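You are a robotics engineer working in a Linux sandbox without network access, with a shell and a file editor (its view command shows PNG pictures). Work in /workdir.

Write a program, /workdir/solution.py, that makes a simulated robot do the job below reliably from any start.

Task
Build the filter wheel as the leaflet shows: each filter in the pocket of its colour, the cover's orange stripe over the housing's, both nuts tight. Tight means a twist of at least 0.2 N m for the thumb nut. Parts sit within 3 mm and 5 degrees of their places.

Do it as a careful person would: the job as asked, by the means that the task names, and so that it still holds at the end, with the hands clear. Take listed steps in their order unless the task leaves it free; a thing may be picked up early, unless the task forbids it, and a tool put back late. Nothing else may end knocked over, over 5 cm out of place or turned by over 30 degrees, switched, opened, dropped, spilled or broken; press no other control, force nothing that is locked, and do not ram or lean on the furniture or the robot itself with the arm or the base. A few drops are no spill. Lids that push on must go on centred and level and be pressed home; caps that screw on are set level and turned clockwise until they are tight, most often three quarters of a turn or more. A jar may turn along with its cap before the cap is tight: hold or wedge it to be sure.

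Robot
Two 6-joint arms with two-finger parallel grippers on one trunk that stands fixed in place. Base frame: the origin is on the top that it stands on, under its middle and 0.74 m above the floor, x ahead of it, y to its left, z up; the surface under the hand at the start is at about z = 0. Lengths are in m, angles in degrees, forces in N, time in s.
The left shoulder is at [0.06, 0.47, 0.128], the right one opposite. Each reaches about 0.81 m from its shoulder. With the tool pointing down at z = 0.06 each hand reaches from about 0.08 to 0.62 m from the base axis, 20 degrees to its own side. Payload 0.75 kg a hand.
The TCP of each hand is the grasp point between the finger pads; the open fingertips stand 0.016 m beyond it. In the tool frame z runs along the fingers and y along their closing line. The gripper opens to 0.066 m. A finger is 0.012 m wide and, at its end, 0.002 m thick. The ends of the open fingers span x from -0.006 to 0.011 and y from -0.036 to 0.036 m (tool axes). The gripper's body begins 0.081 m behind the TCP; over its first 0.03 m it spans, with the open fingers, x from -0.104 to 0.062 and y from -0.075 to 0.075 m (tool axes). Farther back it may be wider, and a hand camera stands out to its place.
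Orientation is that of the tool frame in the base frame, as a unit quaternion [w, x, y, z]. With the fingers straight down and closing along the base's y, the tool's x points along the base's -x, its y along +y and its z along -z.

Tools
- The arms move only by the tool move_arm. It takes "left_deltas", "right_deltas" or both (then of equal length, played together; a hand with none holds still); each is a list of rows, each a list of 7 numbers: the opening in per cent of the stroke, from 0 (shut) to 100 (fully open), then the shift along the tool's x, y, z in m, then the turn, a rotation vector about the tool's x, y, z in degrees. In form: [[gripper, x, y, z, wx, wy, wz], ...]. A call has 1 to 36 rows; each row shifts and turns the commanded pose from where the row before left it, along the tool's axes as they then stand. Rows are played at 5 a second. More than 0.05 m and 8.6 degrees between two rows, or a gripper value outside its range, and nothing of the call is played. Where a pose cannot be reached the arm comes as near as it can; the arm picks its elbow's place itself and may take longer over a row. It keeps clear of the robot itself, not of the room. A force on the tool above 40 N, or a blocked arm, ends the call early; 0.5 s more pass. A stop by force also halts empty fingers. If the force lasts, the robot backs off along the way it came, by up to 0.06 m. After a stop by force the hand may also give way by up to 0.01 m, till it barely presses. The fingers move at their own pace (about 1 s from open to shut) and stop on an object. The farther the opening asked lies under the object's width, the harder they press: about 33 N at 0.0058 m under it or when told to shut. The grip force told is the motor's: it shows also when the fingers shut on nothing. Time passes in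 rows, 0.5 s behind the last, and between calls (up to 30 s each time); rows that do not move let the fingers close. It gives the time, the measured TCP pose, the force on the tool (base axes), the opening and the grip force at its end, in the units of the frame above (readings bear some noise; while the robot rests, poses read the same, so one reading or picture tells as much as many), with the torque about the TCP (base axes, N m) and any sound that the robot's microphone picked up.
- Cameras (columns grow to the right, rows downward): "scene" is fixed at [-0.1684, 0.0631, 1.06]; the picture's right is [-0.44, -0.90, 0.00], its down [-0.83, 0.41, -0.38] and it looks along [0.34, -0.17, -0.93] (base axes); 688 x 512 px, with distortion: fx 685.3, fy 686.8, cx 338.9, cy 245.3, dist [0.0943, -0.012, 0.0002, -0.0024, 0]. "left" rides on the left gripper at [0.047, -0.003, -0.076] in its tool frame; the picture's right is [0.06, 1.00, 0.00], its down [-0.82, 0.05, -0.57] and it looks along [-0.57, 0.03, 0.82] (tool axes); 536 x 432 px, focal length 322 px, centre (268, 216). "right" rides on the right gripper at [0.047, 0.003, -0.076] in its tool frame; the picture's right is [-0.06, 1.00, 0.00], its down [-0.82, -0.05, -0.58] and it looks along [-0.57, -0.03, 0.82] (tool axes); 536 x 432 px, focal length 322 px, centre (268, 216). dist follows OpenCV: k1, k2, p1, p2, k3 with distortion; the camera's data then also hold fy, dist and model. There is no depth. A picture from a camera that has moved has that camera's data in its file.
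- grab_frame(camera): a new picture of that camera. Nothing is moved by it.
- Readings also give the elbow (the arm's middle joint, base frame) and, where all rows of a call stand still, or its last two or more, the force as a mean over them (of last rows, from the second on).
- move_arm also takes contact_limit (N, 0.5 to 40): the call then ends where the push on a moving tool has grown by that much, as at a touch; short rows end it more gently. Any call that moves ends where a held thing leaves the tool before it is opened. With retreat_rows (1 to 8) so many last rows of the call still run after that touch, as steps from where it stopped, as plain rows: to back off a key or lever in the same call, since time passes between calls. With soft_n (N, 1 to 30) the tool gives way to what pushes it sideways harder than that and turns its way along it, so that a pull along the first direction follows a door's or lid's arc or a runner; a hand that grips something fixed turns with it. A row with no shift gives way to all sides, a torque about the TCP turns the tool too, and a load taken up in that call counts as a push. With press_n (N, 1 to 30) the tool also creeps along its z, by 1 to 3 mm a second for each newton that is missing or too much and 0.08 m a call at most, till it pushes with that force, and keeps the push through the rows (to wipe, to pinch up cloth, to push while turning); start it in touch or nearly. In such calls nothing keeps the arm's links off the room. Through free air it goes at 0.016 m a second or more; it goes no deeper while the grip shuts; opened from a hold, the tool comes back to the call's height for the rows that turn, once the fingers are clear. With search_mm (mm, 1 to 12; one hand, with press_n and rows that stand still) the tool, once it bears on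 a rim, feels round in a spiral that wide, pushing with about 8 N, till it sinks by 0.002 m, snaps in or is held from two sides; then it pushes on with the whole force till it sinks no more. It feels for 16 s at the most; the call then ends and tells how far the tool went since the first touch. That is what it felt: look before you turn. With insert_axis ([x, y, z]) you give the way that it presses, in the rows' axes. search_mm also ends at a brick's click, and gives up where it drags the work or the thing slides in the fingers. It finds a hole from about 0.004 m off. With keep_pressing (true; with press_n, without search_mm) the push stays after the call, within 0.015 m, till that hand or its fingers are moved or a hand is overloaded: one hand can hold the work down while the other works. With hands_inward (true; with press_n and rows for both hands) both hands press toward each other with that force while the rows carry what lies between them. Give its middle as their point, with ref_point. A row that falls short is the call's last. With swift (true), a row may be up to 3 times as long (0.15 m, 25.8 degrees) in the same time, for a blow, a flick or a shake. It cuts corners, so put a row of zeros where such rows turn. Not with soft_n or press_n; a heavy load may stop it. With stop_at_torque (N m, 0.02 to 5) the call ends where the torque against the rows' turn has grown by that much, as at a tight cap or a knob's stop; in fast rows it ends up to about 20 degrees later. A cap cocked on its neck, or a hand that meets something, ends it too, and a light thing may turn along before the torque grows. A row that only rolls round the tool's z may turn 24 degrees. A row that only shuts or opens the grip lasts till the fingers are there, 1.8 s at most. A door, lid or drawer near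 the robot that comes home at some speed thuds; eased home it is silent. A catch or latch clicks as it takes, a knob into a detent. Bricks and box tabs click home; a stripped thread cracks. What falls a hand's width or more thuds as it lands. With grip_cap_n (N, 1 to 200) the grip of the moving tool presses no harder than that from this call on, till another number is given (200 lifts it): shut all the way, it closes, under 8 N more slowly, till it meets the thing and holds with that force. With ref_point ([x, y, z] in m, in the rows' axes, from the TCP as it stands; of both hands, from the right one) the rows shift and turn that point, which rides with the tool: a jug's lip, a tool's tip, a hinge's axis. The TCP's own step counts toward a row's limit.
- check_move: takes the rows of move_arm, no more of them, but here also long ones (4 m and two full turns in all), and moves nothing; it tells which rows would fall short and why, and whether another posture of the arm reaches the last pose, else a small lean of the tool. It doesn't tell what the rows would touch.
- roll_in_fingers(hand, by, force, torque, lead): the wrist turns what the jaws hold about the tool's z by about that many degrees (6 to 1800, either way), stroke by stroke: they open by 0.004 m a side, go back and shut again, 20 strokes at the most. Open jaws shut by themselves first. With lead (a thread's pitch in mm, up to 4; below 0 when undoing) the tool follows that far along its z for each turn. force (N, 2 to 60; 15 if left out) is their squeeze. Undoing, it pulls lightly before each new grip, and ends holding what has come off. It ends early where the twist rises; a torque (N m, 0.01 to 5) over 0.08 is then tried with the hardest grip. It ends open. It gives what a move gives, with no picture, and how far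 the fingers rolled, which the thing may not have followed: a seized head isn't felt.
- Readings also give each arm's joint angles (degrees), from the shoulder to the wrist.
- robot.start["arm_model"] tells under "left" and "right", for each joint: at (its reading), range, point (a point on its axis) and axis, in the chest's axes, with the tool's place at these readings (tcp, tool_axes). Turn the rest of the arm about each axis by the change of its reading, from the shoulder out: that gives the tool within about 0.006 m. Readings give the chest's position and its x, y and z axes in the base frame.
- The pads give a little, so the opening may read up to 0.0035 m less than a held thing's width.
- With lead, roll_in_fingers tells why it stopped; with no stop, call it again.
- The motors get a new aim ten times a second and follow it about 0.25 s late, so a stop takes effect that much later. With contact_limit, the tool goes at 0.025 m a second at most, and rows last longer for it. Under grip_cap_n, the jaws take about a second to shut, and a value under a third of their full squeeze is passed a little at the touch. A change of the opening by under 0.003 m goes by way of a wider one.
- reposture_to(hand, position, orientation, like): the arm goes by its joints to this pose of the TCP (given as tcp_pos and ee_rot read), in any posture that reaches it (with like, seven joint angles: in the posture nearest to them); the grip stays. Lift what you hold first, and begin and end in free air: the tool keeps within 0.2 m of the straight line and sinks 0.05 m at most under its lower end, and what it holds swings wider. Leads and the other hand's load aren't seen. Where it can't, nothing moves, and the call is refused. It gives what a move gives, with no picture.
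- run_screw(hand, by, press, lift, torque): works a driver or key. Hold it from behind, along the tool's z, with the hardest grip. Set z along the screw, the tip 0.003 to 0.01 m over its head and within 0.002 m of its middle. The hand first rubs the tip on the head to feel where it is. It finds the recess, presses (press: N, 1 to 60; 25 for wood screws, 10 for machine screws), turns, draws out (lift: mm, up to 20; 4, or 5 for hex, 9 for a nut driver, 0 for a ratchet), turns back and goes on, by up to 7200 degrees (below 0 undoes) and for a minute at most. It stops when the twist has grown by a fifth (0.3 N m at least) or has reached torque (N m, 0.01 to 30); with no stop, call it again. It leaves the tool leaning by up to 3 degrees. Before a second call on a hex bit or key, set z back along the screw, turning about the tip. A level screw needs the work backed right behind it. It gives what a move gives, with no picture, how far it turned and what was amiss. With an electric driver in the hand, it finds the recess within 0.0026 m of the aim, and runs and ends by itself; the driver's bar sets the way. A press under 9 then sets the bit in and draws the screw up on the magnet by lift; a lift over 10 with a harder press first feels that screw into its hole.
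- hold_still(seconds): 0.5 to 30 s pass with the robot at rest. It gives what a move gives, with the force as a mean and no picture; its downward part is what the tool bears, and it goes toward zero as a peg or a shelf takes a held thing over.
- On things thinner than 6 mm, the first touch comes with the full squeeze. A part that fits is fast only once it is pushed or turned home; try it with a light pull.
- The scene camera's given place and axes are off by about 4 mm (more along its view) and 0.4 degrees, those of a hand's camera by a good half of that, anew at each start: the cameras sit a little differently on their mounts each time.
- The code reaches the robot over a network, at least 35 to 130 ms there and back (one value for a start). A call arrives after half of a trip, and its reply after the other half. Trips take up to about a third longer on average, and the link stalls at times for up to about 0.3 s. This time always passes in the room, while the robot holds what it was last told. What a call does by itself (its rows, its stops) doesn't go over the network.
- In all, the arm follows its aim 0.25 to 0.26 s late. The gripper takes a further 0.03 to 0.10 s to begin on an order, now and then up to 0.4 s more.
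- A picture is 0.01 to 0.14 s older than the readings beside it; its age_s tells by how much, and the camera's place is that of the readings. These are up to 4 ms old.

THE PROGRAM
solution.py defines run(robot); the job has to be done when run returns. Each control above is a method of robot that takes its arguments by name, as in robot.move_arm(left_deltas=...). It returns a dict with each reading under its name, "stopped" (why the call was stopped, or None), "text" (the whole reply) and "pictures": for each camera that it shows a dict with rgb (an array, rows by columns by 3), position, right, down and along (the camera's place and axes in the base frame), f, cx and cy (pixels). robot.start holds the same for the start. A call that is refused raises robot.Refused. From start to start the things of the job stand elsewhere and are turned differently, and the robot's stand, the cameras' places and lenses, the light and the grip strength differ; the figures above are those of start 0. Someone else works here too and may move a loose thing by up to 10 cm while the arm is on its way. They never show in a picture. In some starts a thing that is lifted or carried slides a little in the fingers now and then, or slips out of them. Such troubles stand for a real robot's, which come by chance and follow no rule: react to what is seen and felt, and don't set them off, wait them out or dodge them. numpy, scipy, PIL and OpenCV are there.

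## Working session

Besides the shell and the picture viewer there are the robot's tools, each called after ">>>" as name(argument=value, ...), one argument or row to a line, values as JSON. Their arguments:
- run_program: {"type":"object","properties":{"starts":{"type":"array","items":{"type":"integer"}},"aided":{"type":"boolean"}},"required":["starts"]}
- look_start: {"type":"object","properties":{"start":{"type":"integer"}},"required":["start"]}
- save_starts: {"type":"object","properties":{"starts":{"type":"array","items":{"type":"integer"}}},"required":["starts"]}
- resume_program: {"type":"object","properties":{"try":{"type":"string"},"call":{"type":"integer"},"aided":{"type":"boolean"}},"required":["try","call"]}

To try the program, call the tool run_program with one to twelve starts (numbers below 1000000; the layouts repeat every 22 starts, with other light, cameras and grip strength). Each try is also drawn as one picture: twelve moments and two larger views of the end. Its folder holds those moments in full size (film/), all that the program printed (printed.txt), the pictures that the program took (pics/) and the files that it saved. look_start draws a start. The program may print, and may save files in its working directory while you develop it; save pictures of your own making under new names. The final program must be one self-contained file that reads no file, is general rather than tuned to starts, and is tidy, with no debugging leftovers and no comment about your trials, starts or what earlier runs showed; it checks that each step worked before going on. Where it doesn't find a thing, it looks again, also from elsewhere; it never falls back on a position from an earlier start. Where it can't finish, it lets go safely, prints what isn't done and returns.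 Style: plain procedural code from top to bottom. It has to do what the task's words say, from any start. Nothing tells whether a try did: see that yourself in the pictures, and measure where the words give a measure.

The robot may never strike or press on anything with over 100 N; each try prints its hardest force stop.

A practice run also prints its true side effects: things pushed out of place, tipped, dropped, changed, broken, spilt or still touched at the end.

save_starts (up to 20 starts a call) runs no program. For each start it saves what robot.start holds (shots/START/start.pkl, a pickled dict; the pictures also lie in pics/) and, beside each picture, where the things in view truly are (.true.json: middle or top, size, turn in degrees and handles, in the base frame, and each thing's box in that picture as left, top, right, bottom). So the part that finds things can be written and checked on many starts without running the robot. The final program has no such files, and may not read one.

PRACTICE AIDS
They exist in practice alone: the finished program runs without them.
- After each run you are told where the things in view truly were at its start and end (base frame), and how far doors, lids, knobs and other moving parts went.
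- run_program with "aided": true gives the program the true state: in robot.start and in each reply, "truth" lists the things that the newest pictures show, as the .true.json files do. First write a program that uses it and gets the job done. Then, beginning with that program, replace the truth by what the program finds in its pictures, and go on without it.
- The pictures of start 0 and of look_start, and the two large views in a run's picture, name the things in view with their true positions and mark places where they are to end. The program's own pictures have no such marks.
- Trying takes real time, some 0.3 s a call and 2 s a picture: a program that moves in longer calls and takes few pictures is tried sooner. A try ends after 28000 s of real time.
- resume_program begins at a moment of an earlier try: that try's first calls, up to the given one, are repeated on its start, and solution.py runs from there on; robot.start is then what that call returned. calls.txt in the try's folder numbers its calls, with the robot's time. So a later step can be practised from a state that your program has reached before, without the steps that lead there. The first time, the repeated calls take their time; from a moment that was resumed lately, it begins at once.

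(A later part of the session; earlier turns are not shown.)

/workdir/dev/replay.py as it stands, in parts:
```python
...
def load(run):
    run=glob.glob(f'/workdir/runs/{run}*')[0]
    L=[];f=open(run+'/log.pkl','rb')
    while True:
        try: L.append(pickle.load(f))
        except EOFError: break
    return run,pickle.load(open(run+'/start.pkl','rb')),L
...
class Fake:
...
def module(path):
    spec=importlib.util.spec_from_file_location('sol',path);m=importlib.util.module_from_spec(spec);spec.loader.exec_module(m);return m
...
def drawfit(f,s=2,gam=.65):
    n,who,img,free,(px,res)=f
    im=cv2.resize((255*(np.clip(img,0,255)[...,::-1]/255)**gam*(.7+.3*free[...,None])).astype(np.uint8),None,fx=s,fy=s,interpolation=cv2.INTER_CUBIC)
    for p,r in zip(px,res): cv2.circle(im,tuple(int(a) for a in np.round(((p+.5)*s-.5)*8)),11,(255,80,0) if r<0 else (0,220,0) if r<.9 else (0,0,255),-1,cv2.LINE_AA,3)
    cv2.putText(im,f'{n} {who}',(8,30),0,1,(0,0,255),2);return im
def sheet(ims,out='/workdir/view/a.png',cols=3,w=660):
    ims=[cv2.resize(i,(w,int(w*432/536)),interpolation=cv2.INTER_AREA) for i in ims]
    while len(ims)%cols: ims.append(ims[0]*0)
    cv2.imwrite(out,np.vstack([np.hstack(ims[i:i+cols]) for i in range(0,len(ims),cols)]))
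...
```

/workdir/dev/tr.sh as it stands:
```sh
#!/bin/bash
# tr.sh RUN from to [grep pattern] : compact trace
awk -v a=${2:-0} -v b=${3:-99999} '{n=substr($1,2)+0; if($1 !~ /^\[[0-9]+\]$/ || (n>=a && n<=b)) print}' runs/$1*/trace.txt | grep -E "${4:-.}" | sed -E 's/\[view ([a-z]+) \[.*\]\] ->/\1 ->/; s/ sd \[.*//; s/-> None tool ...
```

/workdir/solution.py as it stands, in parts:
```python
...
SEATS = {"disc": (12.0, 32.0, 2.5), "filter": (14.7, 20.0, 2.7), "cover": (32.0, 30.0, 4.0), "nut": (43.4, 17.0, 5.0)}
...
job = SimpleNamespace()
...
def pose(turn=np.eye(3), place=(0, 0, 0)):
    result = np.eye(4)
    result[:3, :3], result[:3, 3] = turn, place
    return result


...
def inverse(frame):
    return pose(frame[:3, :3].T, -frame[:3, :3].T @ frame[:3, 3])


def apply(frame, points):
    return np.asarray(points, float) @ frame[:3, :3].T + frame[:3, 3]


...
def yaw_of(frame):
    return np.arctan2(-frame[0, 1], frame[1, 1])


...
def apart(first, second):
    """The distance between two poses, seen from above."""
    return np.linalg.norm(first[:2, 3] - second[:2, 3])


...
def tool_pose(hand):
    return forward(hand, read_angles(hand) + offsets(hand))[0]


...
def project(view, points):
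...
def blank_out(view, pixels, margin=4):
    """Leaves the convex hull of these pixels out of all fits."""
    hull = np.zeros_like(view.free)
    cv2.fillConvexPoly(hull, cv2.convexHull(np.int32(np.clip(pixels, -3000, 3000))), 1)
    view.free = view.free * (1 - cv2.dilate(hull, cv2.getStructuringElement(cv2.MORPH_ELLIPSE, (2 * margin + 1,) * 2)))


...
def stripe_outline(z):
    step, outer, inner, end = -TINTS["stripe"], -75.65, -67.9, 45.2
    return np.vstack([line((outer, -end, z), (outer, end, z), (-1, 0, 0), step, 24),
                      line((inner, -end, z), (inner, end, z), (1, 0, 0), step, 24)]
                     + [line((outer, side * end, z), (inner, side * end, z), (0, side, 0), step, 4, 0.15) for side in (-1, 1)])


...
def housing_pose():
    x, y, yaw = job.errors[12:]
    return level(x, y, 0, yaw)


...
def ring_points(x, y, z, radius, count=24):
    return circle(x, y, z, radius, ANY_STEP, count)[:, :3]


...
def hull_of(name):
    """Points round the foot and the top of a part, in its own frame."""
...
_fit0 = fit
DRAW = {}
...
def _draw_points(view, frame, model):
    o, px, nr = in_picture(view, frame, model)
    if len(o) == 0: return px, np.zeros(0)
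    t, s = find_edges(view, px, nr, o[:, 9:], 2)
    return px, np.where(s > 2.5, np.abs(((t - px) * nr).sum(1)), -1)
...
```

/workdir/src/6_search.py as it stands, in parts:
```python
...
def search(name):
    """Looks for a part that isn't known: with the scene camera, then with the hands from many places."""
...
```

```bash
cd /workdir; grep -H 'left the tool' runs/*/trace.txt | cut -c1-100; for r in 2203 2204; do echo $r; n=$(grep -m1 '## put_back' runs/027_start$r/trace.txt | sed -E 's/\[([0-9]+)\].*/\1/'); W=200 dev/tr.sh 027_start$r $((n-8)) $((n+22)) 'settle|shift_up|>|check_load|set_open|fit_part|sits_well|pick_up|put_back|survey|choose' | grep -v within | cut -c1-190 | sed -E 's/move_arm stopped in row ([0-9]+)(.{50}).*/STOP \1 \2/' | head -24; done
```

```text
runs/018_start1102/trace.txt:[184]    > move_arm stopped in row 7 (right hand): the held thing left 
runs/020_start1107/trace.txt:[36]    > move_arm stopped in row 7 (left hand): the held thing left th
runs/027_start2203/trace.txt:[44]    > move_arm stopped in row 6 (left hand): the held thing left th
2203
[36] shift_up [left 50 10] -> True tool<275.5 167.2 63.2 y19.9 t2.1> op=28.9 F=[1.0, -1.7, -9.3] Tz=0.01 held=[ 1.54 -0.86 25.3 ] part<273.9 166.7 37.9 y162.6 t1.9>
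[36] pick_up [disc grip(left cost=0.4 yaw=20 lean=0 from=<279.0 160.0 0.0 y164.0 t0.0> seat=<267.6 -29.1 12.0 y-0.0 t0.0>)] -> True 
[40] settle left True calls 2 goal [266.91 -30.6 69.31] miss [ 0.01 -0.19 0.55] [ 0.07 -0.23 -0.01]
[41] fit_part [view disc [<267.4 -29.0 43.4 y-0.0 t0.2>] 3] -> fit<267.6 -30.0 37.1 y2.4 t0.3> n=236 s=0.99 
[41] check_load [left] -> view tool<266.8 -30.5 68.8 y-142.7 t0.4> op=28.9 F=[1.8, -1.1, 3.1] Tz=-0.04 held=[ 1.08 0.1 31.71] part<267.6 -30.0 37.1 y2.4 t0.3>
[44] > STOP 6  (left hand): the held thing left the tool; the co
[44] settle left False calls 3 goal [266.94 -29.57 75.72] miss [-1.21 0.76 -2.41] [-0.26 0.24 0.02]
[44] set_down [left <267.6 -29.1 12.0 y-0.0 t0.0>] -> False 
[44] ## put_back [left] t=112.7
[45] set_opening [left 45.00] tool<266.4 -30.9 78.1 y-145.2 t0.2> op=45.6 F=[0.4, -0.3, -0.1] Tz=-0.02 held=[ 1.08 0.1 31.71] part<267.3 -30.4 46.4 y-0.0 t0.4>
[46] shift_up [left 60 10] -> True tool<266.1 -28.3 129.2 y-145.2 t0.9> op=45.6 F=[-1.8, 0.9, -4.2] Tz=0.04
[46] put_back [left] -> None 
[49] survey [view] -> None [[disc <271.5 -30.0 0.0 y-0.0 t0.0>] [red <80.1 -325.0 0.0 y-0.0 t0.0>] [yellow <298.5 -195.2 0.0 y-0.0 t0.0>] [green <193.7 357.4 0.0 y-0.0 t0.0>] [blue <112.5 -1
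[51] choose_grip [[355 items]] -> grip(left cost=0.0 yaw=290 lean=0 from=<271.5 -30.0 0.0 y-0.0 t0.0> seat=<267.6 -29.1 12.0 y-0.0 t0.0>) 
[53] fit_part [view disc [<271.5 -30.0 0.0 y-0.0 t0.0> <270.0 -31.5 0.0 y-0.0 t0.0> <268.5 -27.5 16.0 y-0.0 t0.0> <266.9 -23.4 32.0 y-0.0 t0.0>] 10] -> fit<268.4 -28.5 12.8 y0.4 t0.3> n=320 
[57] settle left True calls 4 goal [269.19 -30.91 65.06] miss [ 0.13 -0.81 -1.3 ] [-0.13 0.02 -0.02]
[58] fit_part [view disc [<268.4 -28.5 12.8 y0.4 t0.3>] 3] -> fit<268.5 -28.7 12.3 y0.4 t0.3> n=287 s=0.99 
[59] settle left True calls 1 goal [269.25 -31.05 64.65] miss [-0.21 0.61 0.34] [ 0.11 -0.05 -0.03]
[60] shift_up [left -24.66] -> True tool<269.7 -32.1 39.3 y-69.8 t0.3> op=44.8 F=[0.8, -2.4, 3.0] Tz=-0.01
[61] set_opening [left 0] tool<269.6 -31.7 38.3 y-69.8 t0.3> op=29.2 F=[1.7, -5.1, 6.3] Tz=0.01
[62] shift_up [left 50 10] -> True tool<267.7 -28.2 66.2 y-69.7 t2.7> op=29.2 F=[-0.5, 0.2, -8.0] Tz=0.01 held=[ 3.1 0.07 25.93] part<266.1 -24.2 40.5 y0.5 t2.4>
[62] pick_up [disc grip(left cost=0.0 yaw=290 lean=0 from=<271.5 -30.0 0.0 y-0.0 t0.0> seat=<267.6 -29.1 12.0 y-0.0 t0.0>)] -> True 
[65] settle left True calls 2 goal [268.85 -32.1 69.91] miss [-0.07 0.98 -0.98] [ 0.02 -0.07 0.49]
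[66] fit_part [view disc [<268.6 -28.9 45.0 y-0.5 t0.1>] 3] -> fit<269.2 -30.4 44.4 y0.7 t6.2> n=231 s=0.99 
2204
[267] settle right True calls 3 goal [316.13 65.81 91.19] miss [-0.17 0.85 -1.33] [ 0.05 -0.09 -0.12]
[268] fit_part [view cover [<274.8 65.3 63.1 y0.3 t0.1>] 3] -> fit<274.9 65.2 62.8 y0.2 t0.6> n=82 s=0.81 
[268] check_load [right] -> view tool<315.1 65.6 92.4 y85.2 t19.3> op=36.1 F=[0.5, 2.1, 2.3] Tz=0.01 held=[11.12 43.38 22.12] part<274.9 65.2 62.8 y0.2 t0.6>
[271] settle right True calls 3 goal [315.79 66.64 91.16] miss [-0.54 -0.25 -0.16] [-0.07 -0.1 -0.41]
[272] shift_up [right -33.81 3] -> True tool<317.0 71.5 76.2 y85.1 t21.2> op=37.1 F=[3.4, 2.7, 14.9] Tz=0.15 held=[11.12 43.38 22.12] part<276.6 72.1 46.9 y0.3 t2.0>
[273] fit_part [view cover [<276.6 72.1 46.9 y0.3 t2.0>] 3] -> fit<275.3 70.8 52.8 y-0.9 t7.6> n=94 s=0.88 
[273] check_load [right] -> view tool<317.0 71.5 76.2 y85.1 t21.2> op=37.1 F=[3.4, 2.7, 14.9] Tz=0.15 held=[10.39 43.86 15.93] part<275.3 70.8 52.8 y-0.9 t7.6>
[274] shift_up [right 38.00 10] -> True tool<314.4 63.1 85.1 y85.3 t17.9> op=36.4 F=[-5.8, -11.2, -4.3] Tz=-0.03 held=[10.39 43.86 15.93] part<272.3 61.3 62.6 y-0.9 t10.5>
[274] set_down [right <275.7 65.5 32.0 y0.1 t0.0>] -> False 
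[274] ## put_back [right] t=496.8
[277] settle right True calls 2 goal [ 403.52 -213.53 57.4 ] miss [-0.65 -0.02 0.36] [-0.04 0.19 0.41]
[278] fit_part [view cover [<364.5 -209.3 30.1 y-4.2 t0.2>] 3] -> fit<365.4 -209.1 27.1 y-3.8 t3.1> n=92 s=0.90 
[278] check_load [right] -> view tool<403.7 -212.8 57.4 y81.2 t27.9> op=36.7 F=[1.4, -0.6, 2.2] Tz=0.08 held=[11.45 43.69 18.91] part<365.4 -209.1 27.1 y-3.8 t3.1>
[279] settle right True calls 1 goal [ 404.21 -213.21 58.49] miss [-0.11 -0.22 0.11] [ 0.06 -0.04 0.06]
[280] shift_up [right -33.46 3] -> True tool<401.9 -211.7 26.4 y82.2 t25.4> op=36.7 F=[2.4, 0.4, 4.8] Tz=0.22 held=[11.45 43.69 18.91] part<362.0 -209.0 -1.9 y-3.2 t0.4>
[281] fit_part [view cover [<362.0 -209.0 -1.9 y-3.2 t0.4>] 3] -> fit<362.1 -209.2 -2.0 y-3.4 t0.4> n=91 s=0.88 
[281] check_load [right] -> view tool<401.9 -211.7 26.4 y82.2 t25.4> op=36.7 F=[2.4, 0.4, 4.8] Tz=0.22 held=[11.62 43.66 19.04] part<362.1 -209.2 -2.0 y-3.4 t0.4>
[281] set_down [right <364.5 -210.2 0.0 y-3.8 t0.0>] -> True 
[282] set_opening [right 50.60] tool<402.5 -211.9 26.0 y81.8 t25.6> op=50.1 F=[1.3, 0.6, 3.5] Tz=0.17 held=[11.62 43.66 19.04] part<362.8 -209.0 -2.6 y-3.6 t0.4>
[283] shift_up [right 60 10] -> True tool<402.0 -216.2 72.6 y81.1 t23.8> op=50.1 F=[0.7, 0.5, -6.5] Tz=-0.12
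[283] put_back [right] -> None 
[283] free_spot [cover <364.5 -210.2 0.0 y-3.8 t0.0>] -> None 
[285] choose_grip [[38 items]] -> grip(right cost=33.7 yaw=190 lean=15 from=<364.5 -210.2 0.0 y-3.8 t0.0> seat=<275.7 65.5 32.0 y0.1 t0.0>) 
[287] fit_part [view cover [<364.5 -210.2 0.0 y-3.8 t0.0> <364.7 -213.1 0.0 y4.1 t0.0>] 10] -> fit<364.6 -213.1 -2.8 y4.1 t0.5> n=180 s=0.80 
```

```bash
cd /workdir; W=200 dev/tr.sh 027_start2204 200 310 'shift_up|>|check_load|set_open|sits_well|pick_up|put_back|survey|choose|install|within' | grep -vE 'fit_part|fit s' | awk '/install \[cover/{c++} c==1' | cut -c1-170 | sed -E 's/move_arm stopped in row ([0-9]+)(.{50}).*/STOP \1 \2/; s/ F=\[[^]]*\] Tz=\S+//' | awk '/within/{w++; next} {if(w)print "within x"w; w=0; print}' | head -60; W=260 dev/tr.sh 027_start2204 0 30 'learn|fit find_m' | sed -n '1,2p;$p'
```

```text
[203] ## install [cover <275.7 65.5 32.0 y0.1 t0.0>] t=380.0
[203] free_spot [cover <370.9 -207.3 0.0 y-0.9 t0.0>] -> None 
within x2
[206] choose_grip [[36 items]] -> grip(right cost=33.0 yaw=270 lean=8 from=<370.9 -207.3 0.0 y-0.9 t0.0> seat=<275.7 65.5 32.0 y0.1 t0.0>) 
[213] shift_up [right -24.84] -> True tool<410.8 -212.2 21.2 y-89.9 t8.1> op=50.6
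[214] set_opening [right 0] tool<411.2 -212.2 20.3 y-89.7 t8.2> op=35.2
[215] shift_up [right 50 10] -> True tool<408.6 -214.6 55.2 y-90.4 t7.0> op=6.0 held=[ 0.67 -40.69 24.32] part<367.3 -210.8 32.3 y-1.4 t2.0>
[216] set_opening [right 50.60] tool<408.3 -214.7 57.1 y-90.5 t6.9> op=50.0 held=[ 0.67 -40.69 24.32] part<367.0 -210.9 34.2 y-1.5 t2.0>
[217] shift_up [right 60 10] -> True tool<412.4 -214.3 115.7 y-91.6 t6.6> op=50.0
[217] pick_up [cover grip(right cost=33.0 yaw=270 lean=8 from=<370.9 -207.3 0.0 y-0.9 t0.0> seat=<275.7 65.5 32.0 y0.1 t0.0>)] -> False 
[217] free_spot [cover <370.4 -208.3 -3.5 y-0.8 t0.5>] -> None 
within x2
[219] choose_grip [[34 items]] -> grip(right cost=34.0 yaw=80 lean=-8 from=<370.4 -208.3 -3.5 y-0.8 t0.5> seat=<275.7 65.5 32.0 y0.1 t0.0>) 
[225] shift_up [right -24.17] -> True tool<405.7 -211.7 22.3 y80.3 t8.0> op=50.7
[226] set_opening [right 0] tool<405.6 -211.3 22.3 y80.2 t8.1> op=35.1
[227] shift_up [right 50 10] -> True tool<402.3 -216.1 55.3 y79.4 t6.6> op=35.1 held=[ 9.58 40.52 24.95] part<360.6 -215.1 30.4 y-4.6 t2.3>
[227] pick_up [cover grip(right cost=34.0 yaw=80 lean=-8 from=<370.4 -208.3 -3.5 y-0.8 t0.5> seat=<275.7 65.5 32.0 y0.1 t0.0>)] -> True 
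[232] check_load [right] -> view tool<317.1 67.5 88.7 y84.4 t8.6> op=35.1 held=[ 9.34 41.7 25.21] part<275.1 66.2 62.2 y0.9 t0.7>
[239] shift_up [right -33.34 3] -> True tool<319.0 69.9 72.2 y84.0 t9.6> op=36.4 held=[ 9.34 41.7 25.21] part<277.1 69.3 45.7 y0.5 t1.6>
[240] check_load [right] -> view tool<319.0 69.9 72.2 y84.0 t9.6> op=36.4 held=[ 9.68 42.85 18.75] part<275.8 68.0 52.0 y-0.6 t8.3>
[241] shift_up [right 38.00 10] -> True tool<316.6 65.1 89.8 y83.8 t7.6> op=35.6 held=[ 9.68 42.85 18.75] part<273.0 62.7 70.3 y-0.7 t10.2>
[243] check_load [right] -> view tool<316.8 65.2 87.9 y84.8 t17.0> op=35.6 held=[ 9.92 42.44 21.48] part<276.4 65.3 60.9 y0.9 t4.2>
[245] > STOP 6  (right hand): the force on the tool changed by as
[245] shift_up [right -31.60 3] -> False tool<317.6 68.6 77.5 y84.3 t13.3> op=35.6 held=[ 9.92 42.44 21.48] part<275.9 68.0 52.5 y0.1 t0.4>
[246] check_load [right] -> view tool<317.6 68.6 77.5 y84.3 t13.3> op=35.6 held=[ 9.93 42.43 21.49] part<275.9 68.0 52.5 y0.1 t0.3>
[247] shift_up [right 38.00 10] -> True tool<318.6 66.3 108.4 y83.8 t12.6> op=35.6 held=[ 9.93 42.43 21.49] part<276.9 65.7 83.4 y-0.5 t0.4>
[250] check_load [right] -> view tool<317.1 66.5 88.7 y84.3 t13.3> op=35.6 held=[ 9.94 42.42 21.54] part<275.6 65.7 63.4 y0.1 t0.6>
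[254] > STOP 5  (right hand): the force on the tool changed by as
[254] shift_up [right -33.62 3] -> False tool<318.4 67.5 82.7 y83.7 t13.5> op=35.6 held=[ 9.94 42.42 21.54] part<276.7 67.3 57.7 y-0.5 t0.6>
[255] check_load [right] -> view tool<318.4 67.5 82.7 y83.7 t13.5> op=35.6 held=[11.14 42.76 25.78] part<276.5 67.2 53.2 y-0.8 t1.2>
[256] shift_up [right 38.00 10] -> True tool<319.1 66.1 120.5 y83.0 t13.2> op=35.6 held=[11.14 42.76 25.78] part<277.2 66.1 91.1 y-1.5 t1.3
[259] check_load [right] -> view tool<316.0 66.6 92.4 y84.6 t14.3> op=35.6 held=[11.11 42.77 25.84] part<274.9 65.9 61.9 y0.2 t0.6>
[262] > STOP 9  (right hand): the force on the tool changed by as
[262] shift_up [right -32.94 3] -> False tool<319.2 70.7 79.5 y84.6 t14.9> op=36.1 held=[11.11 42.77 25.84] part<278.1 70.3 49.0 y0.2 t1.2>
[263] check_load [right] -> view tool<319.2 70.7 79.5 y84.6 t14.9> op=36.1 held=[10.98 43.43 21.83] part<277.1 69.5 52.9 y-0.6 t4.7>
[264] shift_up [right 38.00 10] -> True tool<319.7 68.4 114.0 y84.3 t14.2> op=36.1 held=[10.98 43.43 21.83] part<277.5 67.0 87.6 y-0.9 t5.3
[268] check_load [right] -> view tool<315.1 65.6 92.4 y85.2 t19.3> op=36.1 held=[11.12 43.38 22.12] part<274.9 65.2 62.8 y0.2 t0.6>
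[272] shift_up [right -33.81 3] -> True tool<317.0 71.5 76.2 y85.1 t21.2> op=37.1 held=[11.12 43.38 22.12] part<276.6 72.1 46.9 y0.3 t2.0>
[273] check_load [right] -> view tool<317.0 71.5 76.2 y85.1 t21.2> op=37.1 held=[10.39 43.86 15.93] part<275.3 70.8 52.8 y-0.9 t7.6>
[274] shift_up [right 38.00 10] -> True tool<314.4 63.1 85.1 y85.3 t17.9> op=36.4 held=[10.39 43.86 15.93] part<272.3 61.3 62.6 y-0.9 t10.5
[274] set_down [right <275.7 65.5 32.0 y0.1 t0.0>] -> False 
[274] ## put_back [right] t=496.8
[278] check_load [right] -> view tool<403.7 -212.8 57.4 y81.2 t27.9> op=36.7 held=[11.45 43.69 18.91] part<365.4 -209.1 27.1 y-3.8 t3.1>
[280] shift_up [right -33.46 3] -> True tool<401.9 -211.7 26.4 y82.2 t25.4> op=36.7 held=[11.45 43.69 18.91] part<362.0 -209.0 -1.9 y-3.2 t0.4>
[281] check_load [right] -> view tool<401.9 -211.7 26.4 y82.2 t25.4> op=36.7 held=[11.62 43.66 19.04] part<362.1 -209.2 -2.0 y-3.4 t0.4>
[281] set_down [right <364.5 -210.2 0.0 y-3.8 t0.0>] -> True 
[282] set_opening [right 50.60] tool<402.5 -211.9 26.0 y81.8 t25.6> op=50.1 held=[11.62 43.66 19.04] part<362.8 -209.0 -2.6 y-3.6 t0.4>
[283] shift_up [right 60 10] -> True tool<402.0 -216.2 72.6 y81.1 t23.8> op=50.1
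[283] put_back [right] -> None 
[283] free_spot [cover <364.5 -210.2 0.0 y-3.8 t0.0>] -> None 
within x2
[285] choose_grip [[38 items]] -> grip(right cost=33.7 yaw=190 lean=15 from=<364.5 -210.2 0.0 y-3.8 t0.0> seat=<275.7 65.5 32.0 y0.1 t0.0>) 
[292] shift_up [right -24.21] -> True tool<397.4 -209.8 20.9 y-170.0 t14.9> op=50.9
[293] set_opening [right 0] tool<397.0 -209.3 20.5 y-169.6 t14.9> op=35.1
[294] shift_up [right 50 10] -> True tool<393.9 -215.1 53.7 y-170.5 t13.3> op=35.1 held=[-38.34 -2.43 14.35] part<360.0 -218.8 30.9 y3.3 t2.0>
[294] pick_up [cover grip(right cost=33.7 yaw=190 lean=15 from=<364.5 -210.2 0.0 y-3.8 t0.0> seat=<275.7 65.5 32.0 y0.1 t0.0>)] -> True 
[298] check_load [right] -> view tool<308.6 67.1 86.6 y-173.7 t14.9> op=35.1 held=[-38.16 -4.32 14.74] part<275.2 67.7 62.6 y0.6 t0.9>
[301] > STOP 11  (right hand): the force on the tool changed by as
[301] shift_up [right -32.30 3] -> False tool<308.3 64.8 57.2 y-174.0 t14.0> op=35.1 held=[-38.16 -4.32 14.74] part<274.6 65.3 33.6 y0.2 t0
[302] check_load [right] -> view tool<308.3 64.8 57.2 y-174.0 t14.0> op=35.1 held=[-38.03 -4.48 14.52] part<274.6 65.5 33.9 y0.3 t0.4>
[2] fit find_mount n=100 share=1.00 at [-0.37 -6.63 92.52] yaw=-87.1 tilt=34.7 moved [-0.58 -0.59 3.6 ] [ 0.07 -0.3 0.23]
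[4] fit find_mount n=100 share=1.00 at [-1.23 -4.81 94.18] yaw=-92.8 tilt=34.9 moved [-2.93 -1.15 3.91] [-0.08 -0.08 -0.12]
[24] learn_offsets [left fit<275.2 64.4 0.1 y0.1 t0.3> n=241 s=0.95] -> None <275.7 65.5 0.0 y0.1 t0.0> [-1.27 0.09 0.02 3.87 -0.21 -1. 2.04 0.79 0.24 -6.64 -1.08 1.83]
```

```bash
cd /workdir; cat > dev/drift.py <<'E'
import re,glob,sys,numpy as np
np.set_printoptions(precision=2,suppress=True,linewidth=200)
rows=[]
for t in sorted(sum((glob.glob(f'/workdir/runs/{p}*/trace.txt') for p in sys.argv[1:]),[])):
    L=[l for l in open(t) if 'settle' in l or 'shift_up' in l or 'set_opening' in l or 'check_load' in l]
    for a,b,c in zip(L,L[1:],L[2:]):
        if 'settle' in a and 'shift_up' in b and 'set_opening' in c and 'held' not in b and '-> True' in b:
            hand=a.split()[2]; g=np.array(re.search(r'goal \[([^\]]*)\]',a)[1].split(),float); miss=np.array(re.search(r'miss \[([^\]]*)\]',a)[1].split(),float)
            m=re.search(r'tool<(\S+) (\S+) (\S+) y(\S+) t(\S+)>',b); p=np.array(m.groups(),float); h=float(re.search(r'shift_up \[\w+ (\S+)\]',b)[1])
            yaw=np.radians(p[3]); R=np.array([[np.cos(yaw),-np.sin(yaw)],[np.sin(yaw),np.cos(yaw)]])
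            start=g[:2]+R@(miss[:2]*[-1,1]); sh=np.array([60,470 if hand=='left' else -470]); out=g[:2]-sh; r=np.linalg.norm(out); out/=r
            d=p[:2]-start; e=p[:2]-g[:2]; tan=np.array([-out[1],out[0]])
            rows.append((r,h,d@out,d@tan,e@out,e@tan,p[2]-(g[2]-miss[2]+h),p[4]))
rows=np.array(rows); print(len(rows))
for lo,hi in ((100,200),(200,300),(300,400),(400,470),(470,520),(520,560),(560,700)):
    s=rows[(rows[:,0]>=lo)&(rows[:,0]<hi)]
    if len(s): print(lo,hi,len(s),'h',s[:,1].mean().round(),'drift',s[:,2:4].mean(0),s[:,2:4].std(0),'err',s[:,4:7].mean(0),s[:,4:7].std(0))
E
python dev/drift.py 023 026 027
```

```text
678
100 200 29 h -25.0 drift [0.11 0.39] [0.63 0.79] err [0.11 0.43 0.21] [0.69 0.94 0.75]
200 300 82 h -25.0 drift [0.09 0.05] [0.72 0.96] err [0.17 0.06 0.18] [0.69 0.92 0.72]
300 400 103 h -24.0 drift [0.14 0.1 ] [0.64 0.99] err [0.05 0.1  0.56] [0.69 1.11 0.85]
400 470 275 h -19.0 drift [ 0.04 -0.17] [0.68 0.73] err [ 0.   -0.18  0.25] [0.66 0.79 0.83]
470 520 171 h -19.0 drift [-0.02  0.36] [0.65 0.56] err [-0.06  0.33  0.22] [0.61 0.67 0.83]
520 560 15 h -22.0 drift [ 0.04 -0.23] [0.73 0.59] err [ 0.1  -0.13  0.53] [0.64 0.67 0.92]
560 700 3 h -26.0 drift [-0.26 -0.49] [0.16 0.28] err [-0.09 -0.5  -0.61] [0.37 0.81 0.25]
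```

```bash
cd /workdir; cat > dev/loads.py <<'E'
"""collects the check_load views without re-fitting: needs the traces of the runs"""
import sys,glob,pickle,os,re
sys.path.insert(0,'/workdir/dev'); from replay import *
from types import SimpleNamespace
from multiprocessing import Pool
def one(run):
    out=[]
    run,start,L=load(os.path.basename(run)); m=module(run+'/solution.py')
    f0=m.check_load; l0=m.look; last={}
    def look(hand):
        v=l0(hand); last['v']=SimpleNamespace(**vars(v)); return v
    def cl(hand):
        r=f0(hand)
        if r is not None:
            v=last['v']; v.image=v.image.astype(np.uint8); ld=m.job.arms[hand].load
            out.append(SimpleNamespace(run=os.path.basename(run),n=m.job.robot.n,name=ld.name,view=v,tool=m.tool_pose(hand),part=m.tool_pose(hand)@ld.pose,housing=m.housing_pose(),hand=hand,built=list(m.job.built)))
        return r
    m.check_load=cl; m.look=look
    try: m.run(Fake(start,L,10**9))
    except Done: pass
    pickle.dump(out,open('/tmp/loads_'+os.path.basename(run)+'.pkl','wb'))
if __name__=='__main__':
    os.chdir('/tmp')
    runs=sorted(sum((glob.glob(f'/workdir/runs/{p}*') for p in sys.argv[1:]),[]))
    with Pool(2) as p: p.map(one,runs,1)
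E
time python dev/loads.py 027_start220[1234679] 027_start2211 026_start1119 026_start1121 > /dev/null; ls /tmp/loads_*
```

```text
/tmp/loads_026_start1119.pkl
/tmp/loads_026_start1121.pkl
/tmp/loads_027_start2201.pkl
/tmp/loads_027_start2202.pkl
/tmp/loads_027_start2203.pkl
/tmp/loads_027_start2204.pkl
/tmp/loads_027_start2206.pkl
/tmp/loads_027_start2207.pkl
/tmp/loads_027_start2209.pkl
/tmp/loads_027_start2211.pkl
real	3m33.678s
user	6m21.758s
sys	0m15.449s
```

```bash
cd /workdir; cat > dev/shell.py <<'E'
import sys,pickle,glob,time
sys.path.insert(0,'/workdir/dev'); from replay import *
from types import SimpleNamespace as NS
m=module('/workdir/solution.py'); m.DRAW['on']=True
ims=[]
for p in sorted(glob.glob('/tmp/loads_*.pkl')):
    for e in pickle.load(open(p,'rb')):
        if e.name in m.POCKETS or m.apart(e.part,e.housing)>100 or e.part[2,3]<m.SEATS[e.name][0]+12: continue
        v=e.view; v.image=v.image.astype(np.float32)
        if e.name=='cover':
            m.blank_out(v,m.project(v,m.apply(e.part,np.vstack([m.ring_points(m.PORT,0,z,18) for z in (0,21)]))),3)
            m.blank_out(v,m.project(v,m.apply(e.part,m.stripe_outline(m.PLATE_TOP)[:,:3])),3)
        else: m.blank_out(v,m.project(v,m.apply(e.part,m.hull_of(e.name))))
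        f=m._fit0(v,e.housing,m.shell_outline,(1.5,1.0,0.3,0.5),reaches=(6,4,3,2))
        pt=np.r_[e.part[:2,3],45]; d=m.apply(f.pose@m.inverse(e.housing),pt)-pt
        print(e.run[-4:],e.n,e.hand,e.name,f'n={f.count} s={f.share:.2f}',d,f'yaw {(m.yaw_of(f.pose)-m.yaw_of(e.housing))/m.DEG:.2f}','sd',np.sqrt(np.diag(f.covariance))[:3])
        if f'{e.run[-4:]}:{e.n}' in sys.argv: ims.append(drawfit((e.n,e.name,v.image,v.free,m._draw_points(v,f.pose,m.shell_outline))))
if ims: sheet(ims,cols=3)
E
python dev/shell.py 2204:232 2204:298 2209:296 1121:40 1119:200 2204:250
```

```text
1119 43 left disc n=68 s=0.94 [-0.74 -0.11  0.37] yaw -0.07 sd [0.04 0.08 0.06]
1119 200 right cover n=132 s=0.73 [-1.47 -0.37 -0.74] yaw -0.08 sd [0.04 0.07 0.07]
1119 207 right cover n=108 s=0.64 [ 0.93 -0.21 -0.13] yaw 0.04 sd [0.06 0.05 0.07]
1119 215 right cover n=109 s=0.65 [ 0.61 -0.45 -0.1 ] yaw 0.05 sd [0.05 0.05 0.06]
1119 219 right cover n=112 s=0.67 [ 1.3  -0.31  0.11] yaw 0.03 sd [0.06 0.05 0.07]
1119 222 right cover n=110 s=0.66 [ 0.91 -0.57 -0.15] yaw 0.08 sd [0.05 0.04 0.06]
1119 226 right cover n=130 s=0.73 [-1.63  0.05 -0.63] yaw -0.09 sd [0.04 0.08 0.09]
1119 277 right nut n=79 s=0.66 [ 1.15 -0.84 -0.35] yaw -0.00 sd [0.09 0.09 0.21]
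1119 368 left nut n=58 s=0.56 [-0.22  0.61  1.76] yaw -0.40 sd [0.1  0.1  0.26]
1121 40 left disc n=37 s=0.93 [1.21 0.32 0.41] yaw 0.08 sd [0.12 0.09 0.12]
1121 45 left disc n=48 s=0.94 [ 0.13  0.07 -0.09] yaw -0.01 sd [0.12 0.08 0.09]
1121 50 left disc n=42 s=0.89 [ 0.45 -0.04  0.36] yaw -0.05 sd [0.1  0.08 0.14]
1121 221 right cover n=126 s=0.68 [ 0.06 -0.18 -0.17] yaw 0.05 sd [0.05 0.04 0.06]
1121 232 right cover n=104 s=0.56 [ 0.01 -0.14 -0.3 ] yaw 0.20 sd [0.09 0.05 0.06]
1121 237 right cover n=117 s=0.61 [ 0.15 -0.01  0.68] yaw 0.06 sd [0.05 0.05 0.06]
1121 292 right nut n=73 s=0.55 [ 0.54 -0.45 -0.97] yaw -0.09 sd [0.09 0.09 0.23]
1121 391 left nut n=61 s=0.59 [-0.65  0.35  0.84] yaw -0.24 sd [0.1  0.12 0.28]
2201 43 left disc n=72 s=0.95 [-0.37  0.5  -0.12] yaw -0.02 sd [0.05 0.05 0.06]
2201 253 right cover n=119 s=0.67 [ 0.5  -0.45 -0.01] yaw 0.11 sd [0.07 0.06 0.07]
2201 277 right nut n=81 s=0.64 [ 0.92 -1.38 -0.3 ] yaw -0.03 sd [0.08 0.09 0.21]
2201 293 right nut n=91 s=0.72 [ 0.84 -1.45 -0.39] yaw -0.04 sd [0.09 0.09 0.22]
2201 403 left nut n=77 s=0.69 [0.21 0.4  1.08] yaw 0.17 sd [0.11 0.14 0.25]
2202 40 left disc n=78 s=0.96 [-0.35  0.42  0.08] yaw -0.07 sd [0.04 0.06 0.07]
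2202 210 right cover n=106 s=0.58 [-0.16 -1.06  0.07] yaw 1.05 sd [0.06 0.08 0.08]
2202 258 right nut n=96 s=0.76 [ 0.52 -0.84 -0.36] yaw -0.02 sd [0.08 0.08 0.2 ]
2202 355 left nut n=63 s=0.62 [-0.49  0.88  0.65] yaw -0.23 sd [0.1  0.1  0.24]
2203 41 left disc n=57 s=0.86 [0.91 0.29 0.33] yaw 0.12 sd [0.09 0.08 0.08]
2203 66 left disc n=57 s=0.84 [0.55 0.44 0.23] yaw -0.07 sd [0.04 0.11 0.06]
2203 243 right cover n=100 s=0.57 [ 0.57 -0.06 -0.21] yaw 0.10 sd [0.06 0.05 0.07]
2203 270 right nut n=83 s=0.72 [-0.7  -0.84 -0.79] yaw -0.33 sd [0.09 0.08 0.19]
2203 368 left nut n=67 s=0.63 [-0.28  0.6   1.26] yaw -0.05 sd [0.09 0.11 0.21]
2204 39 left disc n=47 s=1.00 [-0.29  0.15  0.47] yaw -0.09 sd [0.09 0.27 0.1 ]
2204 232 right cover n=60 s=0.95 [ 0.16 -0.65 -0.25] yaw -0.00 sd [0.06 0.16 0.17]
2204 240 right cover n=37 s=0.97 [-0.53 -1.63  0.74] yaw 0.04 sd [0.1  0.38 0.24]
2204 243 right cover n=29 s=1.00 [-0.34 -0.72 -0.54] yaw 0.03 sd [0.1  0.4  0.24]
2204 246 right cover n=34 s=1.00 [-0.94 -1.73  0.92] yaw 0.02 sd [0.12 0.51 0.27]
2204 250 right cover n=35 s=1.00 [-0.31 -1.01  0.07] yaw 0.09 sd [0.08 0.28 0.23]
2204 255 right cover n=38 s=0.97 [-0.19 -1.32  1.23] yaw -0.03 sd [0.11 0.51 0.25]
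2204 259 right cover n=44 s=1.00 [-0.13 -1.03 -0.42] yaw 0.06 sd [0.07 0.24 0.2 ]
2204 263 right cover n=33 s=1.00 [-0.81 -1.27  1.03] yaw -0.01 sd [0.16 0.75 0.37]
2204 268 right cover n=30 s=1.00 [-0.68 -1.21 -0.01] yaw 0.19 sd [0.11 0.42 0.24]
2204 273 right cover n=29 s=1.00 [-0.95 -1.24  0.61] yaw -0.03 sd [0.23 0.84 0.41]
2204 298 right cover n=134 s=0.74 [0.12 0.51 0.71] yaw 0.18 sd [0.04 0.05 0.07]
2204 322 left nut n=82 s=0.77 [ 0.21 -0.06 -0.24] yaw -0.10 sd [0.14 0.12 0.34]
2204 433 left nut n=64 s=0.65 [-0.34  0.31  1.17] yaw -0.18 sd [0.09 0.1  0.23]
2206 42 left disc n=43 s=0.98 [0.73 0.24 0.54] yaw 0.07 sd [0.1  0.17 0.1 ]
2206 207 right cover n=104 s=0.60 [-1.26  0.23 -0.07] yaw -0.16 sd [0.05 0.07 0.07]
2206 218 right cover n=110 s=0.65 [-1.47  0.3  -0.01] yaw -0.09 sd [0.05 0.06 0.07]
2206 222 right cover n=127 s=0.72 [0.52 0.1  0.94] yaw 0.09 sd [0.04 0.05 0.07]
2206 249 right nut n=92 s=0.77 [ 0.25 -0.87  0.19] yaw -0.00 sd [0.1  0.1  0.21]
2206 347 left nut n=65 s=0.62 [-0.34  0.26  1.22] yaw -0.02 sd [0.09 0.1  0.19]
2207 46 left disc n=64 s=0.96 [ 0.42  1.17 -0.09] yaw -0.01 sd [0.05 0.08 0.07]
2207 54 left disc n=67 s=0.92 [0.48 0.82 0.13] yaw 0.05 sd [0.04 0.07 0.07]
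2207 236 right cover n=102 s=0.59 [ 0.27 -0.36 -0.36] yaw 0.08 sd [0.06 0.04 0.07]
2207 267 right nut n=88 s=0.73 [ 0.71 -0.96 -1.44] yaw 0.06 sd [0.08 0.09 0.21]
2207 368 left nut n=59 s=0.60 [-0.07  0.9  -0.01] yaw -0.14 sd [0.1  0.1  0.28]
2209 46 left disc n=22 s=0.76 [-0.52  0.45 -0.04] yaw -0.18 sd [0.36 0.12 0.17]
2209 239 right cover n=107 s=0.62 [ 0.18 -0.13 -0.02] yaw -0.03 sd [0.07 0.07 0.07]
2209 296 right nut n=82 s=0.68 [-0.27 -0.85 -0.93] yaw -0.09 sd [0.11 0.11 0.25]
2209 308 right nut n=79 s=0.65 [-0.13 -0.39 -1.23] yaw -0.09 sd [0.11 0.14 0.27]
2209 321 right nut n=81 s=0.68 [-0.34 -0.75 -1.48] yaw -0.08 sd [0.11 0.13 0.27]
2209 356 left nut n=67 s=0.81 [0.08 0.29 0.45] yaw -0.21 sd [0.13 0.12 0.3 ]
2211 40 left disc n=42 s=0.89 [-0.15  1.06 -0.09] yaw -0.03 sd [0.3  0.07 0.08]
2211 184 right cover n=114 s=0.61 [ 1.03 -0.26  0.18] yaw -0.08 sd [0.06 0.05 0.07]
2211 210 left nut n=62 s=0.66 [ 1.92  0.14 -0.53] yaw -0.03 sd [0.11 0.11 0.26]
2211 304 left nut n=58 s=0.59 [-0.32  1.02 -0.18] yaw -0.08 sd [0.11 0.12 0.32]
```

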